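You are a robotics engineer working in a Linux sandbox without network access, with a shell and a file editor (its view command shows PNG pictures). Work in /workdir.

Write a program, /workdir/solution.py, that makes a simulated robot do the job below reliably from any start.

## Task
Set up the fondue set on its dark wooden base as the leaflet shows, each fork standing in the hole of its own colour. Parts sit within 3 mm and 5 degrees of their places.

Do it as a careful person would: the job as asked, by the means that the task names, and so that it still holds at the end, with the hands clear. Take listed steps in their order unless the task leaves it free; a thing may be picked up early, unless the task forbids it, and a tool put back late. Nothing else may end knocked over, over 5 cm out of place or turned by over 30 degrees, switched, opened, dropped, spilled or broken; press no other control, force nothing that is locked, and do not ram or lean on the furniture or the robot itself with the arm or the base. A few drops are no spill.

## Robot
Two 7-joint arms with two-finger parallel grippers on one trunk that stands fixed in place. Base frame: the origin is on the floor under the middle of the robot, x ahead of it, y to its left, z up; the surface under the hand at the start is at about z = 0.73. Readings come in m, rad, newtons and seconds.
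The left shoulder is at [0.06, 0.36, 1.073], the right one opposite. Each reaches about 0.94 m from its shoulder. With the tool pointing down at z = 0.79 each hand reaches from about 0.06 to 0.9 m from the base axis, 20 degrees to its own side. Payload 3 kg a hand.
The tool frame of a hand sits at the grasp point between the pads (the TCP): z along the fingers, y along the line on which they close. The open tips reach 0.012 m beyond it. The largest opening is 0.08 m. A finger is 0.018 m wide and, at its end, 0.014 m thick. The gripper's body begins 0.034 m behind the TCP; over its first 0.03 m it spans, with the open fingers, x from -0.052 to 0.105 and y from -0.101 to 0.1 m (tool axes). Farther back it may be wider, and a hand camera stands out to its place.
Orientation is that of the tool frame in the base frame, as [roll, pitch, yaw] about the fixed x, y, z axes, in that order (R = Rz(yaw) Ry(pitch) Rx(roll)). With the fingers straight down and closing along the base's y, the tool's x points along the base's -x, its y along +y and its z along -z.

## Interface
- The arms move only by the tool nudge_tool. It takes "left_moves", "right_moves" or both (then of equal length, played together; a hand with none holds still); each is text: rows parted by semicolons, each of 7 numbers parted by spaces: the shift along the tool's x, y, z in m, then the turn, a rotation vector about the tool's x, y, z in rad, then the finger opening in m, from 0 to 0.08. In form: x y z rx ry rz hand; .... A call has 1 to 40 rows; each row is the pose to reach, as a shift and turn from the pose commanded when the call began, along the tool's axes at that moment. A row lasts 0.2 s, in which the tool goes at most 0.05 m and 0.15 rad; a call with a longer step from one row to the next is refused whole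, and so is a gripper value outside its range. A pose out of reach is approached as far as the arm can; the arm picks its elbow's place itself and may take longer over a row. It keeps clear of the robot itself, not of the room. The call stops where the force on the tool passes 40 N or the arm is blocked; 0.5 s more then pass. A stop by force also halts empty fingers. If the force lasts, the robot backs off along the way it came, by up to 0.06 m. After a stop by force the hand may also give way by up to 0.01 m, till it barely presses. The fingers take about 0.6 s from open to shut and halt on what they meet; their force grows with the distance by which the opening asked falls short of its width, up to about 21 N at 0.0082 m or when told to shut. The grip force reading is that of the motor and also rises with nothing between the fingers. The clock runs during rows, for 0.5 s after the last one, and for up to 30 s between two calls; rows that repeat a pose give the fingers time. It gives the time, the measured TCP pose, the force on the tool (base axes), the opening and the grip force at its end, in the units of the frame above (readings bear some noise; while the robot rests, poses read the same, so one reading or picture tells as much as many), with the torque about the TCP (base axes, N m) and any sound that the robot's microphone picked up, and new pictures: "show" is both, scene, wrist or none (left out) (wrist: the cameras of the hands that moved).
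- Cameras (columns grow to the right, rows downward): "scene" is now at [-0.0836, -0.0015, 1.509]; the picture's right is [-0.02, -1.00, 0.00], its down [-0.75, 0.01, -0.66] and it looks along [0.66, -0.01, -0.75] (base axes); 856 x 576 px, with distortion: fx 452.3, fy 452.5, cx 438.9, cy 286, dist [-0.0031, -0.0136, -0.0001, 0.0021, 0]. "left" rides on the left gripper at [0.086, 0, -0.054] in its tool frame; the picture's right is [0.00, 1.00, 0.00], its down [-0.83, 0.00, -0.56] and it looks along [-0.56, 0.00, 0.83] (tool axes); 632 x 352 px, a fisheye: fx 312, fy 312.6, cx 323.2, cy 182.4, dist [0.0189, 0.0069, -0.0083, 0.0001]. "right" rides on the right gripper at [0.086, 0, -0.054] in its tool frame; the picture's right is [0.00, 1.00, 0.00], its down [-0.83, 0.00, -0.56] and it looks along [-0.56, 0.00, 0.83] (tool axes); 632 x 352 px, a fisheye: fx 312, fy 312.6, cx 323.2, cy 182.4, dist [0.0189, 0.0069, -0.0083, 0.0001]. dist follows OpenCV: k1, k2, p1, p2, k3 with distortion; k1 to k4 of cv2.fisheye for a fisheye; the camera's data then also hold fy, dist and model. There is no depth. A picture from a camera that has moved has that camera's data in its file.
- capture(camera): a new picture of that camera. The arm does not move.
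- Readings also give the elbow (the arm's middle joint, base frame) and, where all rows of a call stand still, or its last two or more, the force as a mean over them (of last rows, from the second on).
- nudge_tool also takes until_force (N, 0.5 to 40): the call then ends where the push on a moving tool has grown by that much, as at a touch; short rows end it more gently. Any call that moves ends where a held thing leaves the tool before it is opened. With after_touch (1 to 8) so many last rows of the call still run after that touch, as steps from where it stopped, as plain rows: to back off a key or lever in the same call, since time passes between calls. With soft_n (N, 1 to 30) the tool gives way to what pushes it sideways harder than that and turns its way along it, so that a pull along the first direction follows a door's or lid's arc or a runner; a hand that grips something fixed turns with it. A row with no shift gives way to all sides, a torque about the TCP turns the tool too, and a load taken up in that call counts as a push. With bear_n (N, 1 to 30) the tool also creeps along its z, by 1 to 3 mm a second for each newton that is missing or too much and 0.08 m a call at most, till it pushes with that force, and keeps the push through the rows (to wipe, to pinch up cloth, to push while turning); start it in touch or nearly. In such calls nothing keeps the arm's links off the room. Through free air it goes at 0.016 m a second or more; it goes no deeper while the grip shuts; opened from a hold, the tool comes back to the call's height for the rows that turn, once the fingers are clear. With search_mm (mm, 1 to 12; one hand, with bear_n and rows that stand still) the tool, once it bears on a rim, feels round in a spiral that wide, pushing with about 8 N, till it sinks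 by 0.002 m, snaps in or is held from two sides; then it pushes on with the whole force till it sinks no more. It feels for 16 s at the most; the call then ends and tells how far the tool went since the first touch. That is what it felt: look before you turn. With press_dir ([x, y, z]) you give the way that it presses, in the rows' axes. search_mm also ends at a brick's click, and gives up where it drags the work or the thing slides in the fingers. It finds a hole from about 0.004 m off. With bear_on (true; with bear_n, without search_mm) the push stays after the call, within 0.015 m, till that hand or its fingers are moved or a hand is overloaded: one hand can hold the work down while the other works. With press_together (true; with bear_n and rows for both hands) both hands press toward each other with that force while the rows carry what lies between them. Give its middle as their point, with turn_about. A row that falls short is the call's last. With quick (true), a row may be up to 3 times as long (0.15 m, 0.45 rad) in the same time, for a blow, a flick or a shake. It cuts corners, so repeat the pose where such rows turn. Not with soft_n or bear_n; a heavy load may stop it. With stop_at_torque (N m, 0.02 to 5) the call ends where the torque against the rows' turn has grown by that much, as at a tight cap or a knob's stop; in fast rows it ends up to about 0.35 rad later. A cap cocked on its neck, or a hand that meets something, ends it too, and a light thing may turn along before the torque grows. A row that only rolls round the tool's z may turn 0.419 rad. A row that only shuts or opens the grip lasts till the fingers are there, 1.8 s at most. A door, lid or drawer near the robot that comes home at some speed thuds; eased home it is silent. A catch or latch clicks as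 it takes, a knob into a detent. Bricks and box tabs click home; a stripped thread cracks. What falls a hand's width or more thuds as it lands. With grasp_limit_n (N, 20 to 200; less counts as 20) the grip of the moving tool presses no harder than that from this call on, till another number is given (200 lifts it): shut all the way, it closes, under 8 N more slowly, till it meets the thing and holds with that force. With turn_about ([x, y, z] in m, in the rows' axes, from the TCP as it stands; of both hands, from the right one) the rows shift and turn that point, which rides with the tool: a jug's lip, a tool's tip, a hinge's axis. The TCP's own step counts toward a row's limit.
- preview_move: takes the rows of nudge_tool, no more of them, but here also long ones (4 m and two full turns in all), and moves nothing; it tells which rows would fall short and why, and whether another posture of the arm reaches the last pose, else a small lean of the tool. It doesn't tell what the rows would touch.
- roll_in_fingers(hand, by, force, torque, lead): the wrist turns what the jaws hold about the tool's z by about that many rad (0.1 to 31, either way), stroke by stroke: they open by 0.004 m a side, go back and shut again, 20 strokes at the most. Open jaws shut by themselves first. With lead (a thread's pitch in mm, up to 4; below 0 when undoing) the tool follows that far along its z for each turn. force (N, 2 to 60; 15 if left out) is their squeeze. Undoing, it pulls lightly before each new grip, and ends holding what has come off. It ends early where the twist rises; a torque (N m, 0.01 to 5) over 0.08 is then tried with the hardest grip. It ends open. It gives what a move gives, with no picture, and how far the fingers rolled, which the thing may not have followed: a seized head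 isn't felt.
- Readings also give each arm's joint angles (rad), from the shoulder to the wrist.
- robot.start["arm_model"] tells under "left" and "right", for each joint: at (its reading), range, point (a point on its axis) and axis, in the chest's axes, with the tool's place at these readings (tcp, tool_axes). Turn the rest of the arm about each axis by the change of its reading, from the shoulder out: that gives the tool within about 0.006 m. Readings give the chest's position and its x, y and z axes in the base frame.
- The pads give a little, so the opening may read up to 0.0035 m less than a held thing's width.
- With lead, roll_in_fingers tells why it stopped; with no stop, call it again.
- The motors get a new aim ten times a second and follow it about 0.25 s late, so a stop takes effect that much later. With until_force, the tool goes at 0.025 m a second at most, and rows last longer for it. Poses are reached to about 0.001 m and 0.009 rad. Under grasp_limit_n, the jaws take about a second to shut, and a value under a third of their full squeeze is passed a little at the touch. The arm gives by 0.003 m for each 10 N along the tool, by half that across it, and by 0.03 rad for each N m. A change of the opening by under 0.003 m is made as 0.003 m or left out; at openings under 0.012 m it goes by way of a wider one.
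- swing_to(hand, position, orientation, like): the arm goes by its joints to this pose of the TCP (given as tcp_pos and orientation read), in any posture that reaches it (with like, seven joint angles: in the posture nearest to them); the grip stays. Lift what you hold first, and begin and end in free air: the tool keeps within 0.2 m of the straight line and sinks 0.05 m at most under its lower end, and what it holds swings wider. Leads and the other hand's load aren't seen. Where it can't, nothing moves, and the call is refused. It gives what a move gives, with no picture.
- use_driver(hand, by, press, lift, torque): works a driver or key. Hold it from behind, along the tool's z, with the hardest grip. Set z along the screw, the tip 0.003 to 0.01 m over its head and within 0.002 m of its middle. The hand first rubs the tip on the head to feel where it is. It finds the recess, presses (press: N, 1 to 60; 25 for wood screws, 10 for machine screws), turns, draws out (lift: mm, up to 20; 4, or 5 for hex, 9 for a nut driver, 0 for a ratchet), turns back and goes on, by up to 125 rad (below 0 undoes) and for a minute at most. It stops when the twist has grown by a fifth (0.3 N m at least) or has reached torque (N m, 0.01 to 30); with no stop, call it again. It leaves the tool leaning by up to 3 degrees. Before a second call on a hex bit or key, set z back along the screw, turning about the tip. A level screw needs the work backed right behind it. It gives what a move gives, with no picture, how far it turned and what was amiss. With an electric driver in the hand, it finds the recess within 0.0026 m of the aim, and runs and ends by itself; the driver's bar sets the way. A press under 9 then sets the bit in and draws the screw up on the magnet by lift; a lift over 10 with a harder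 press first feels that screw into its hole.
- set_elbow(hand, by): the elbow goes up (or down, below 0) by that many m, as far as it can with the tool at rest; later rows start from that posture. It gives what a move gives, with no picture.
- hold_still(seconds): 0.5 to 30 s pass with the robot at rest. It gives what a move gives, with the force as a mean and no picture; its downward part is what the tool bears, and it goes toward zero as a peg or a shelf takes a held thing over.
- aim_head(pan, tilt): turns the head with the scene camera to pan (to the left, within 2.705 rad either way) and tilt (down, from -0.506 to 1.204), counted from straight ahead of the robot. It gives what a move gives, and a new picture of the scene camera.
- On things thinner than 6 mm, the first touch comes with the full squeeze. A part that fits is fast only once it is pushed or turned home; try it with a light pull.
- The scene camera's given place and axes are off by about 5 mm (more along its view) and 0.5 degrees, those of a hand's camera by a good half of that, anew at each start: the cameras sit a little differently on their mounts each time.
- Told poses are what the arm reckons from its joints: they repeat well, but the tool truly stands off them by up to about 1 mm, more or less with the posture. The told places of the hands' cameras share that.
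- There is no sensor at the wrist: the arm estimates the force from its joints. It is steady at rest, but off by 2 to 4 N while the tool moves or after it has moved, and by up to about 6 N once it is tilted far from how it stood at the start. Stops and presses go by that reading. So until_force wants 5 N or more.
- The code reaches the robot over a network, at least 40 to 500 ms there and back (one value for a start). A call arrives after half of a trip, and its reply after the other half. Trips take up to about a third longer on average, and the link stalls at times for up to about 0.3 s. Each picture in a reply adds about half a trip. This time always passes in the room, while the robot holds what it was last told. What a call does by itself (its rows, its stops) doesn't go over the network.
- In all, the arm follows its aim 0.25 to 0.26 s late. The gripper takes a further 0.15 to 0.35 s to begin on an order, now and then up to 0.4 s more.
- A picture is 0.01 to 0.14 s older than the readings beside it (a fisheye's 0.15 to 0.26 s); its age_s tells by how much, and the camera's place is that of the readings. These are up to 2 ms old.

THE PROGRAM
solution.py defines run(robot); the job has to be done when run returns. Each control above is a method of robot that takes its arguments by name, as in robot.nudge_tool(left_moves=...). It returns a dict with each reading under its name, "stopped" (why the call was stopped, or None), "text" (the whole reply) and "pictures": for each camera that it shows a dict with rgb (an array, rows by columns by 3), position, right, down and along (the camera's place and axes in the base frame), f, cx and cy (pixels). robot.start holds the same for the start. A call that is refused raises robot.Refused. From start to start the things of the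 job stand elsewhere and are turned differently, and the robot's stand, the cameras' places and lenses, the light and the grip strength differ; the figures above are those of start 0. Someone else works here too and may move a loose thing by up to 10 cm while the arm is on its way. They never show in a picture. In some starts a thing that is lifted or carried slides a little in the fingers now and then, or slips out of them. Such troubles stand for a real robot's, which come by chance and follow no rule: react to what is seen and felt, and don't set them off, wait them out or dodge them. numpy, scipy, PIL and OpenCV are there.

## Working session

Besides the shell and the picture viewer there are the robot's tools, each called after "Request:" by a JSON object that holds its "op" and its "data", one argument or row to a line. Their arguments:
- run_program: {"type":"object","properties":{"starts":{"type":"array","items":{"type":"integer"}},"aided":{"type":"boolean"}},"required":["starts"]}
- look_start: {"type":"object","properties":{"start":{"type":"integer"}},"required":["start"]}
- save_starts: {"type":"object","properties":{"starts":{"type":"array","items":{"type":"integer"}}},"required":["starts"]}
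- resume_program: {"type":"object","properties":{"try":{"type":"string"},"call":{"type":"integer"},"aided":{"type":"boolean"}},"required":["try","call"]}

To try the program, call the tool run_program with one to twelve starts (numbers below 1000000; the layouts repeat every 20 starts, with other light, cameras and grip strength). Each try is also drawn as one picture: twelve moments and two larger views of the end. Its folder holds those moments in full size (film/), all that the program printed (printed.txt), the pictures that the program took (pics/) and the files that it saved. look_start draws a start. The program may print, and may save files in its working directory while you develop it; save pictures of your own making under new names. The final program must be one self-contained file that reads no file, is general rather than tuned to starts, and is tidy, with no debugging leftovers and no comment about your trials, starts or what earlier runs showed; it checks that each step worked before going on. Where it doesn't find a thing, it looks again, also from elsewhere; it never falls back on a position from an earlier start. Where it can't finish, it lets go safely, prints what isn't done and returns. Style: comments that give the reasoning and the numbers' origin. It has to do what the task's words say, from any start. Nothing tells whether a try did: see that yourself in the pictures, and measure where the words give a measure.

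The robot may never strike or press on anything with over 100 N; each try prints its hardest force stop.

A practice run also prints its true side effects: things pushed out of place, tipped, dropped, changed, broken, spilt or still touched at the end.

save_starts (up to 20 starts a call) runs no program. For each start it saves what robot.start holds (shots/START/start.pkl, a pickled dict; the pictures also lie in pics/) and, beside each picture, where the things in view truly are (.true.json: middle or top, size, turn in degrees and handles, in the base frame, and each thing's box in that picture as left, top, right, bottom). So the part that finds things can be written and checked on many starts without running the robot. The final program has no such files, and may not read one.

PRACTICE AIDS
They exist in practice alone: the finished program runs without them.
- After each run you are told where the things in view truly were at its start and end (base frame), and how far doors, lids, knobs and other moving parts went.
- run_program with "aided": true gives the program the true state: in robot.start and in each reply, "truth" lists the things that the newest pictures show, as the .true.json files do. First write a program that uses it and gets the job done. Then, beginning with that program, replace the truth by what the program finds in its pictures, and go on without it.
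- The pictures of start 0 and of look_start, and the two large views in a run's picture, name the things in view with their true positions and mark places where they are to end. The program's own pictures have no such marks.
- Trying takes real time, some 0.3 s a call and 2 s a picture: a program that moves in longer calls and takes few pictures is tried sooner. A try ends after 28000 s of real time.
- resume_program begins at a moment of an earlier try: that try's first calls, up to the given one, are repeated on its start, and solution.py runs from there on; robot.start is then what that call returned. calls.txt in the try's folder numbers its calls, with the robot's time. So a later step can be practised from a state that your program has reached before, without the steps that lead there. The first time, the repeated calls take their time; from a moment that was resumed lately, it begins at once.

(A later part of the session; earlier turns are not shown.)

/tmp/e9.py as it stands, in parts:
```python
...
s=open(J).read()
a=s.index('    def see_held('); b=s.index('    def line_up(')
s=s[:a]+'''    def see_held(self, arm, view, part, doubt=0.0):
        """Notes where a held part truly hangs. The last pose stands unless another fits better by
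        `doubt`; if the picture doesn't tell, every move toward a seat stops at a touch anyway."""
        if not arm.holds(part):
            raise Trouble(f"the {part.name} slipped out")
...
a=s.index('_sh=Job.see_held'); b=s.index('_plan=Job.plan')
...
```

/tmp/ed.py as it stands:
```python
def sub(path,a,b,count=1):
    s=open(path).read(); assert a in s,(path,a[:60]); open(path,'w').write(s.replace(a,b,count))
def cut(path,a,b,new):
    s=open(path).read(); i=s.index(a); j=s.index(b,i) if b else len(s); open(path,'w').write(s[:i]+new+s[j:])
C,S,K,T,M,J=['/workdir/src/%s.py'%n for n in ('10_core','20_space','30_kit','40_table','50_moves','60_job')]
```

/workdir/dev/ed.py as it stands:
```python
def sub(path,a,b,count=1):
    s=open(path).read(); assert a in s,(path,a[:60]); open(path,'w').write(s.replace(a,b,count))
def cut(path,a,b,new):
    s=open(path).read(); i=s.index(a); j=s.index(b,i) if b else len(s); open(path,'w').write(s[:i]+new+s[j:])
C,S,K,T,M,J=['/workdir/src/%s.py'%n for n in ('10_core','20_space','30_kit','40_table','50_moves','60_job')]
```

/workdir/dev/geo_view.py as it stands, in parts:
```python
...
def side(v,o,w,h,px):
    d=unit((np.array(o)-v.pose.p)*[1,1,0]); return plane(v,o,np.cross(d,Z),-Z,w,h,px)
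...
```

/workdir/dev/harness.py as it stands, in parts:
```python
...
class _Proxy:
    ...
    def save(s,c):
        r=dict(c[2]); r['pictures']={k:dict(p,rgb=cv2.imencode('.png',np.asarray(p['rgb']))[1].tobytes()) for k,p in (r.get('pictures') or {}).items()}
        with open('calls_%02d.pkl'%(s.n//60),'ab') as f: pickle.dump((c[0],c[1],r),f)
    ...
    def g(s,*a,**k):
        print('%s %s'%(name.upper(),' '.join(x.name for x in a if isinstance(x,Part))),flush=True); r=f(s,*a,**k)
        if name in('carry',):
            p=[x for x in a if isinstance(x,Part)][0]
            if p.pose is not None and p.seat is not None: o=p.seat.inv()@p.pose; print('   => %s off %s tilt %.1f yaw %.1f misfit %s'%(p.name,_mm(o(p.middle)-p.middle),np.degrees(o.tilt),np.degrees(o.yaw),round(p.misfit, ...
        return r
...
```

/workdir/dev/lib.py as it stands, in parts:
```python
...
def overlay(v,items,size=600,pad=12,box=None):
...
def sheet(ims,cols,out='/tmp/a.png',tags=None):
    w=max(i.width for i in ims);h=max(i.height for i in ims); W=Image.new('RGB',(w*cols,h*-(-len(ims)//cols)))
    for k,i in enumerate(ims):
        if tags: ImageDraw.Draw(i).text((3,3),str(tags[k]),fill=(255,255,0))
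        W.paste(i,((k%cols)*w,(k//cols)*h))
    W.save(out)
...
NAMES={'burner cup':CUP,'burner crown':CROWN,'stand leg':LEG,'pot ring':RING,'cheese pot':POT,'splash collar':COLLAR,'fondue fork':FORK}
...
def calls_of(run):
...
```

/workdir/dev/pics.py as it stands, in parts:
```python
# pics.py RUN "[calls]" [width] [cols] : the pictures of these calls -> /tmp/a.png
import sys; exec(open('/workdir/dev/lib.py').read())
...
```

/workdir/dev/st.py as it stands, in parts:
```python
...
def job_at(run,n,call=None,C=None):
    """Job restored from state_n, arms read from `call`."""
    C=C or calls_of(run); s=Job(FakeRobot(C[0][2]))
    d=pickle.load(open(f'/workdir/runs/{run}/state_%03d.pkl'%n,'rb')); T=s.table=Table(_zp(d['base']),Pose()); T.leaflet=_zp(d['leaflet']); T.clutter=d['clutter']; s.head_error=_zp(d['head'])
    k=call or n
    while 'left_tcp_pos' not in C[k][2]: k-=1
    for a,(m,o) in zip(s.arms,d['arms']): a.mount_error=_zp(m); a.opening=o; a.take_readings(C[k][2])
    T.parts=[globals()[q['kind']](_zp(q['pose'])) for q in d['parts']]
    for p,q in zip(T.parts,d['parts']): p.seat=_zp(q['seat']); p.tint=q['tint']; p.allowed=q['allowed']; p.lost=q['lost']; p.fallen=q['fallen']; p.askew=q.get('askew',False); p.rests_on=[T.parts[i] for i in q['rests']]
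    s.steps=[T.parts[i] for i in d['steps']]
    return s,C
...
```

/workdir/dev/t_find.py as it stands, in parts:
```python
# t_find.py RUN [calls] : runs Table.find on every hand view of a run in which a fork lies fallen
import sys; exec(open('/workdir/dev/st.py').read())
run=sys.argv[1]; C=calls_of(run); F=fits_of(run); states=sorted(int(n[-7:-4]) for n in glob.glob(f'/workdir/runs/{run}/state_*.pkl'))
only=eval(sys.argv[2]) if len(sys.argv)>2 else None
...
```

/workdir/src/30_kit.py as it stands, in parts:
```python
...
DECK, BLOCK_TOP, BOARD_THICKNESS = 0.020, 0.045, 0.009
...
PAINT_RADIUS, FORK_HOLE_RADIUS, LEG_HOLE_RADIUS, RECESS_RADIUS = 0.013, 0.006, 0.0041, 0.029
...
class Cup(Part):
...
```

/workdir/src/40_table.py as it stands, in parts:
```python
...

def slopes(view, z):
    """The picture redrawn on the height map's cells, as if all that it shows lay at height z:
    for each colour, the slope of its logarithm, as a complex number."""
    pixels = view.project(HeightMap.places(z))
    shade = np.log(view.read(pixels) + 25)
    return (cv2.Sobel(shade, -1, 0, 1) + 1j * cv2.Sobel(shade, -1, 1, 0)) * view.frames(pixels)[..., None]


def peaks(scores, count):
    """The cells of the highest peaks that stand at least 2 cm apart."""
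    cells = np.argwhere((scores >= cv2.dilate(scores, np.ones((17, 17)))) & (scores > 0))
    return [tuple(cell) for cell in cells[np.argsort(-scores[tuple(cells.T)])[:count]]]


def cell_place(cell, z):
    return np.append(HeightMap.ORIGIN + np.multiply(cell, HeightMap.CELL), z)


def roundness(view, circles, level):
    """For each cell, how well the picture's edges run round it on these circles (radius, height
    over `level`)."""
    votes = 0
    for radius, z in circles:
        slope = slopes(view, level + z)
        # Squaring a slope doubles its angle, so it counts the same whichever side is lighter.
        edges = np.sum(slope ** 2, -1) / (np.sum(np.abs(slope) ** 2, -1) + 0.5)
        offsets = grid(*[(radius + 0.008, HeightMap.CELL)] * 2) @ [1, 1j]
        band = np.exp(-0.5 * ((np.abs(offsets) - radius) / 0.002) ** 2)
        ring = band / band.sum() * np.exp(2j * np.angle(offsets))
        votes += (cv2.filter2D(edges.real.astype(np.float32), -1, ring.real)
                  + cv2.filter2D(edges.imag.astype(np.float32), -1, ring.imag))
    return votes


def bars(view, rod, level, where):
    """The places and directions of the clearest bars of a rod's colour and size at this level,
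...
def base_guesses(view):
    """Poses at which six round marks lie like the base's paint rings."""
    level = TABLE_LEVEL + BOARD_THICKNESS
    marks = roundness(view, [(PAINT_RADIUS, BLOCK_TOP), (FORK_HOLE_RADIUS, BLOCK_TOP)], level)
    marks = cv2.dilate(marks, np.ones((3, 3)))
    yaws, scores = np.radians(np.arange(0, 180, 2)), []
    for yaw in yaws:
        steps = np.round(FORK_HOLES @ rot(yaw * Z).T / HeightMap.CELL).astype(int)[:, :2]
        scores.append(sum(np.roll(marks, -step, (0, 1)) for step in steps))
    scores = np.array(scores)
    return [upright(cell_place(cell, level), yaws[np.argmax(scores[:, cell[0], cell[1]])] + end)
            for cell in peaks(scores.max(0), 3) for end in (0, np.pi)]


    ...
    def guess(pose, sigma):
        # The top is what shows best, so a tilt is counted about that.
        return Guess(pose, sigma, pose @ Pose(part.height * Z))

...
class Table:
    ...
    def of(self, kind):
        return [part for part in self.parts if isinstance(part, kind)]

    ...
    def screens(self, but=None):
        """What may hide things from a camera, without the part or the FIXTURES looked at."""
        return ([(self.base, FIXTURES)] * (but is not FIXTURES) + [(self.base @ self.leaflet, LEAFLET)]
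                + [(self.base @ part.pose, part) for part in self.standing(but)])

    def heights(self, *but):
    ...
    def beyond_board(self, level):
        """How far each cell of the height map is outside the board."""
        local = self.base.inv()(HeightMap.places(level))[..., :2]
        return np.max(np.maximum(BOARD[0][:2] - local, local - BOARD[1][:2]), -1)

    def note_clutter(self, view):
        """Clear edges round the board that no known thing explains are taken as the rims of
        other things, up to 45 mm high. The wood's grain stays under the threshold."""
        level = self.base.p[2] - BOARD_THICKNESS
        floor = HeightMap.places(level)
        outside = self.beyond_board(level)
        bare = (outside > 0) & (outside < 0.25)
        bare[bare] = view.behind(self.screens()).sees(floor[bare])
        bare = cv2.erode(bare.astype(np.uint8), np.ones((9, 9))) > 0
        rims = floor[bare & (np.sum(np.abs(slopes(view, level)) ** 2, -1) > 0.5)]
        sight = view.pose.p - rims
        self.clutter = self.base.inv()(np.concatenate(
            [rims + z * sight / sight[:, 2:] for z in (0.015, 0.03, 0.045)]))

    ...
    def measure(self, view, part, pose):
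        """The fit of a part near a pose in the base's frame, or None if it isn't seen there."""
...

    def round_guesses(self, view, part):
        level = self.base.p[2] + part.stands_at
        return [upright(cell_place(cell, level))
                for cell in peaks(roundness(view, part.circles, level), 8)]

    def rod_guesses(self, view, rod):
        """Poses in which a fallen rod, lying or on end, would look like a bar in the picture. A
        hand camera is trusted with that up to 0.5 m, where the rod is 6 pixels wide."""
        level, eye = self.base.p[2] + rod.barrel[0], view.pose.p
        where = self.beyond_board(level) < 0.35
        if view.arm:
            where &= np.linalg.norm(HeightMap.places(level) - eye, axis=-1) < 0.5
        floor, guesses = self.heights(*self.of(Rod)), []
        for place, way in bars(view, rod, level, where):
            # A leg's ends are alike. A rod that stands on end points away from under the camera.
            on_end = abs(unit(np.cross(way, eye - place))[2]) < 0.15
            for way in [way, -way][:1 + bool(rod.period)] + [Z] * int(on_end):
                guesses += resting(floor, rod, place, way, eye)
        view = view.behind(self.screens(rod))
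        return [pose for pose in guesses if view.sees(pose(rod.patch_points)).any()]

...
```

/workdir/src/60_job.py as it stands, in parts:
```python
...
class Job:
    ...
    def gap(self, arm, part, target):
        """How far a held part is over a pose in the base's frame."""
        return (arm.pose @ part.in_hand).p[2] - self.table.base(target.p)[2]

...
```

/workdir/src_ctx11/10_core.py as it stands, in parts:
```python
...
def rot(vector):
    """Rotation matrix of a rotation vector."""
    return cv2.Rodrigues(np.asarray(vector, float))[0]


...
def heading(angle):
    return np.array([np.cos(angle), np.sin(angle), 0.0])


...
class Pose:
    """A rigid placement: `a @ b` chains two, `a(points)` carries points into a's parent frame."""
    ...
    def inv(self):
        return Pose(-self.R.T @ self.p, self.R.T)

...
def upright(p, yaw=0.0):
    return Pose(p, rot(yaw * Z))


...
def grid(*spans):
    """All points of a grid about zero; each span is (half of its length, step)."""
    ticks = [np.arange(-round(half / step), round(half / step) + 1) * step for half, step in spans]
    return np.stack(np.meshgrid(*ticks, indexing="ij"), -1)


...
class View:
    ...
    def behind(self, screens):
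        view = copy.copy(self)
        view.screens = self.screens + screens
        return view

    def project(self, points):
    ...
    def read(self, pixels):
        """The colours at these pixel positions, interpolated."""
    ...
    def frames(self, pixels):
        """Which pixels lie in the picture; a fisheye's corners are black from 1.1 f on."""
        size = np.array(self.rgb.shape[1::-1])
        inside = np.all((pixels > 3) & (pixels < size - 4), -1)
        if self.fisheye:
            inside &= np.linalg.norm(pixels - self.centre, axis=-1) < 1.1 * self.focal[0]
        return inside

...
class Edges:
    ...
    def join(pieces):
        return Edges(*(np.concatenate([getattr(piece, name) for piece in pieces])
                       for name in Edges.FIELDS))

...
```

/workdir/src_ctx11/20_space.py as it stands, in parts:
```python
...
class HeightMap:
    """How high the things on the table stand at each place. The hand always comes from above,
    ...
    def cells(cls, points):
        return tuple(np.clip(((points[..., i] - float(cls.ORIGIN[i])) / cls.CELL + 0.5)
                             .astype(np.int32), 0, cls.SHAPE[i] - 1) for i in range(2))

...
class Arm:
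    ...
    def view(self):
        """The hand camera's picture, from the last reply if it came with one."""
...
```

```bash
cd /workdir && cat > /tmp/e7.py <<'EOF'
exec(open('/workdir/dev/ed.py').read())
cut(T,'def slopes(view, z):','def peaks(','''def slopes(view, places):
    """The picture redrawn on a grid of places, as if all that it shows lay in their plane: for
    each colour, the slope of its logarithm, as a complex number."""
    pixels = view.project(places)
    shade = np.log(view.read(pixels) + 25)
    return (cv2.Sobel(shade, -1, 0, 1) + 1j * cv2.Sobel(shade, -1, 1, 0)) * view.frames(pixels)[..., None]


''')
cut(T,'def roundness(','        # Squaring a slope','''def roundness(view, circles, places, axis=Z):
    """For each of a grid of places, how well the picture's edges run round it on these circles
    (radius, height along `axis`)."""
    votes = 0
    for radius, z in circles:
        slope = slopes(view, places + z * axis)
''')
sub(T,'''(FORK_HOLE_RADIUS, BLOCK_TOP)], level)''','''(FORK_HOLE_RADIUS, BLOCK_TOP)],
                      HeightMap.places(level))''')
sub(T,'slopes(view, level)','slopes(view, floor)')
cut(T,'    def round_guesses(','    def rod_guesses(','''    def within_sight(self, view, level):
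        """The cells at which things are sought: round the board and, for a hand camera, up to 0.5 m
        from it, where a fork's handle is 6 pixels wide."""
        distance = np.linalg.norm(HeightMap.places(level) - view.pose.p, axis=-1)
        return (self.beyond_board(level) < 0.35) & (distance < (0.5 if view.arm else np.inf))

    def round_guesses(self, view, part):
        """Poses in which a part stands on the board or the table and has round edges in the picture."""
        level = self.base.p[2] + part.stands_at
        scores = roundness(view, part.circles, HeightMap.places(level)) * self.within_sight(view, level)
        return [upright(cell_place(cell, level)) for cell in peaks(scores, 8)]

    def dropped_guesses(self, view, part):
        """The same within 0.1 m of where a part was dropped. There it may have landed on anything,
        and at a tilt, so planes of all heights and slopes are tried."""
        floor, drop, guesses = self.heights(part), self.base(part.missed_at[0].p), []
        window = grid(*[(0.1 + part.radius, HeightMap.CELL)] * 2, (0, 1))[:, :, 0]
        top = floor.heights[floor.cells(drop + window)].max()
        for tilt in np.radians(np.arange(0, 49, 12)):
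            levels = np.arange(floor.level, top + 0.008, 0.015) + part.radius * np.sin(tilt) / 2
            for turn in np.linspace(0, 2 * np.pi, int(30 * np.sin(tilt)) + 1, endpoint=False):
                R = rot(tilt * heading(turn))
                for level in levels:
                    places = Pose((*drop[:2], level), R)(window)
                    scores = roundness(view, part.circles, places, R[:, 2])
                    guesses += [(scores[cell], Pose(places[cell], R)) for cell in peaks(scores, 2)]
        resting = [(score, pose) for score, pose in guesses if abs(floor.gap(pose(part.skin))) < 0.015]
        return [pose for _, pose in sorted(resting, key=lambda guess: -guess[0])[:10]]

''')
cut(T,'''        """Poses in which a fallen rod, lying''','''            # A leg's ends are alike''','''        """Poses in which a fallen rod, lying or on end, would look like a bar in the picture."""
        level, eye = self.base.p[2] + rod.barrel[0], view.pose.p
        floor, guesses = self.heights(*self.of(Rod)), []
        for place, way in bars(view, rod, level, self.within_sight(view, level)):
''')
EOF
python /tmp/e7.py; cat > dev/t_round.py <<'EOF'
# t_round.py RUN KIND DROPCALL "[calls]" : wide search for a dropped round part
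import sys; exec(open('/workdir/dev/st.py').read())
run,kind,drop,calls=sys.argv[1],globals()[sys.argv[2]],int(sys.argv[3]),eval(sys.argv[4]); C=calls_of(run); states=sorted(int(n[-7:-4]) for n in glob.glob(f'/workdir/runs/{run}/state_*.pkl'))
name=[k for k,v in NAMES.items() if type(v) is kind][0]; ims=[]; tags=[]
for call in calls:
    r=C[call][2]; side=[s for s in ('left','right') if s in r['pictures']]; t=[t for t in r.get('truth',[]) if t['name']==name]
    if not side or not t or 'left_tcp_pos' not in r: continue
    job,_=job_at(run,max(s for s in states if s<drop),call,C); T=job.table; part=T.of(kind)[0]; t=t[0]
    arm=job.arms[side[0]=='right']; v=arm.view()
    for q in T.parts:
        if q is not part and q.pose and not isinstance(q,Rod) and not any(np.linalg.norm((T.base@q.pose)(q.middle)-u['centre'])<.01 for u in C[drop][2]['truth']+r['truth'] if NAMES.get(u['name']).__class__ is type(q)) and any(NAMES.get(u['name']).__class__ is type(q) for u in r['truth']): q.pose=None
    d=min([C[drop][2][s+'_tcp_pos'] for s in ('left','right')],key=lambda p:np.linalg.norm(np.subtract(p,t['centre'])))
    part.pose=upright(T.base.inv()(np.array(d))*(1,1,0)); part.missed_at=[part.pose]; part.lost=part.askew=True
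    t0=time.time(); G=T.dropped_guesses(v,part); t1=time.time()-t0; s='%d d%.2f %.0fs true %d:'%(call,np.linalg.norm(v.pose.p-t['centre']),t1,t['tilt'])
    fits=[(i,f) for i,g in enumerate(G) if (f:=T.measure(v,part,T.base.inv()@g))]; fits.sort(key=lambda f:-f[1].support*np.sqrt(f[1].in_view))
    for i,f in fits[:3]: s+=' [%d s%.2f v%.2f t%.0f e%.0f]'%(i,f.support,f.in_view,np.degrees(f.pose.tilt),1e3*np.linalg.norm(f.pose(part.middle)-t['centre']))
    if not fits: s+=' none; guesses '+' '.join('t%.0f/e%.0f'%(np.degrees(g.tilt),1e3*np.linalg.norm(g(part.middle)-t['centre'])) for g in G[:5])
    print(s,flush=True)
    if G: ims.append(overlay(v.behind(T.screens(part)),[(part.outline,fits[0][1].pose if fits else G[0])],240,pad=25)); tags.append(call)
if ims: sheet(ims,6,out='/tmp/%s.png'%sys.argv[2],tags=tags)
EOF
(python dev/t_round.py 024_start107 Cup 26 "range(26,48)" > /tmp/o1 2>&1 ; python dev/t_round.py 024_start109 Crown 73 "range(73,84)" >> /tmp/o1 2>&1 ) & (python dev/t_round.py 024_start107 Pot 358 "range(358,368)" > /tmp/o2 2>&1; python dev/t_round.py 024_start109 Ring 331 "range(331,335)" >> /tmp/o2 2>&1 ); wait; cat /tmp/o1; echo; cat /tmp/o2
```

```text
26 d0.20 5s true 42: [2 s0.69 v1.00 t43 e3] [0 s0.67 v1.00 t43 e2] [3 s0.65 v1.00 t42 e4]
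30 d0.26 4s true 42: [0 s0.78 v1.00 t43 e2] [2 s0.76 v1.00 t39 e2] [1 s0.76 v1.00 t43 e2]
31 d0.24 4s true 42: [8 s0.63 v1.00 t35 e4] [2 s0.61 v1.00 t43 e1] [5 s0.61 v1.00 t45 e2]
32 d0.15 4s true 42: [3 s0.69 v1.00 t40 e11] [6 s0.66 v1.00 t41 e2] [4 s0.66 v1.00 t42 e2]
35 d0.29 4s true 42: [0 s0.66 v1.00 t36 e2] [6 s0.65 v1.00 t35 e2] [5 s0.65 v1.00 t34 e5]
36 d0.25 4s true 42: [3 s0.64 v1.00 t23 e5] [8 s0.63 v1.00 t34 e4] [4 s0.62 v1.00 t44 e1]
37 d0.17 4s true 42: [4 s0.67 v1.00 t41 e1] [0 s0.67 v1.00 t41 e1] [5 s0.67 v1.00 t42 e1]
40 d0.30 4s true 42: [4 s0.67 v1.00 t43 e2] [5 s0.67 v1.00 t35 e3] [7 s0.66 v1.00 t34 e4]
41 d0.46 4s true 42: none; guesses 
44 d1.06 4s true 42: none; guesses 
47 d0.29 4s true 42: [0 s0.77 v1.00 t44 e2] [4 s0.76 v1.00 t45 e3] [7 s0.76 v1.00 t43 e3]
73 d0.21 3s true 0: [0 s0.86 v1.00 t3 e4] [8 s0.86 v1.00 t1 e3] [2 s0.85 v1.00 t3 e2]
76 d0.26 2s true 0: [7 s0.81 v1.00 t2 e3] [9 s0.80 v1.00 t1 e8] [4 s0.78 v1.00 t1 e9]
77 d0.26 3s true 0: [3 s0.95 v1.00 t1 e6] [1 s0.94 v1.00 t2 e5] [0 s0.94 v1.00 t1 e6]
80 d0.27 3s true 0: [0 s0.84 v1.00 t0 e9] [6 s0.78 v1.00 t0 e10] [3 s0.77 v1.00 t4 e3]
81 d0.27 3s true 0: [0 s0.84 v1.00 t1 e6] [4 s0.77 v1.00 t2 e9] [3 s0.77 v1.00 t5 e2]
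82 d0.35 3s true 0: none; guesses t12/e134 t12/e179 t12/e133 t12/e154 t12/e182

358 d0.26 14s true 38: [5 s0.80 v0.68 t38 e1] [7 s0.52 v0.66 t28 e23] [4 s0.49 v0.64 t31 e29]
361 d0.38 14s true 38: none; guesses t36/e202 t48/e104 t12/e216 t12/e210 t48/e118
362 d0.29 14s true 38: [0 s0.64 v1.00 t38 e2]
365 d0.30 13s true 38: none; guesses t36/e20 t24/e31 t48/e51 t48/e49 t48/e41
366 d0.27 13s true 38: none; guesses t36/e15 t24/e15 t24/e23 t36/e19 t36/e15
367 d0.26 13s true 38: [2 s0.58 v0.48 t39 e8]
331 d0.28 7s true 28: none; guesses t24/e6 t36/e8 t36/e5 t36/e9 t0/e5
334 d0.32 7s true 28: none; guesses t24/e12 t36/e6 t24/e17 t12/e26 t36/e31
```

```bash
cd /workdir && python - <<'EOF'
from PIL import Image
ims=[Image.open('/tmp/%s.png'%n) for n in ('Pot','Ring')]
W=Image.new('RGB',(1440,480)); W.paste(ims[0],(0,0)); W.paste(ims[1],(0,240)); W.paste(Image.open('/tmp/Cup.png').crop((0,0,960,240)),(480,240)); W.save('/tmp/a.png')
EOF
```

```text
(no output)
```

```bash
cd /workdir; ls; wc -l src/*; cat dev/opts.py; ls runs | tail -30
```

```text
__pycache__
dev
pics
runs
shots
solution.py
src
src_ctx10
src_ctx11
src_ctx5
src_ctx6
src_ctx8
src_ctx9
start0
tools_truth.py
   475 src/10_core.py
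   303 src/20_space.py
   417 src/30_kit.py
   381 src/40_table.py
   226 src/50_moves.py
   559 src/60_job.py
  2361 total

OPTS=dict(goon=True,only=list(range(8)),drop=dict(cup=[.55],crown=[.6],leg=[.3,.6,.8],ring=[.5],pot=[.5],collar=[.55]),cap=380)
007_start0
009_start0
010_start0
010_start8
011_start1
011_start2
011_start3
011_start8
012_start4
013_start3
014_start1
014_start19
014_start4
014_start8
015_start0
016_start1
016_start19
016_start4
017_start19
018_start106
018_start110
018_start112
019_start115
019_start116
020_start105
021_start105
022_start105
023_start105
024_start107
024_start109
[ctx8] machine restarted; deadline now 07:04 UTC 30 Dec
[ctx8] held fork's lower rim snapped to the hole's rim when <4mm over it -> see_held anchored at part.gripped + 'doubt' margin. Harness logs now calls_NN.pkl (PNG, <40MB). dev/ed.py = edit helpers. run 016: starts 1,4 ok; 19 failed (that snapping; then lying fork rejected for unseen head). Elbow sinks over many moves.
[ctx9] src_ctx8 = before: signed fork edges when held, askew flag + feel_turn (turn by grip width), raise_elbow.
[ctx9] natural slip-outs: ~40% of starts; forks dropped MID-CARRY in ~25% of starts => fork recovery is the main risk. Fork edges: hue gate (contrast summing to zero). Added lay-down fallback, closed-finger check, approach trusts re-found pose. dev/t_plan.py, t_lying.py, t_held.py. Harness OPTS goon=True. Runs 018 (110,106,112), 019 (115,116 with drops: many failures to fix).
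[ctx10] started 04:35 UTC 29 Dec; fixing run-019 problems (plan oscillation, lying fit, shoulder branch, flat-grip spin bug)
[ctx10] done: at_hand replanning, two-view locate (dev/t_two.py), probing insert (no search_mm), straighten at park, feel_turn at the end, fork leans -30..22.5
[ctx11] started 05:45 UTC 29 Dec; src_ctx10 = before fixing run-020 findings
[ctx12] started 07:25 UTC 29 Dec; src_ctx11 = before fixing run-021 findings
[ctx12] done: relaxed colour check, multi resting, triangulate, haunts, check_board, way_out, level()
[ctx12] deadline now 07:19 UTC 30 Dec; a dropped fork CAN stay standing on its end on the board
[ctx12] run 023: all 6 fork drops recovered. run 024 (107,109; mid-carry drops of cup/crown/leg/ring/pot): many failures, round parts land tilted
```

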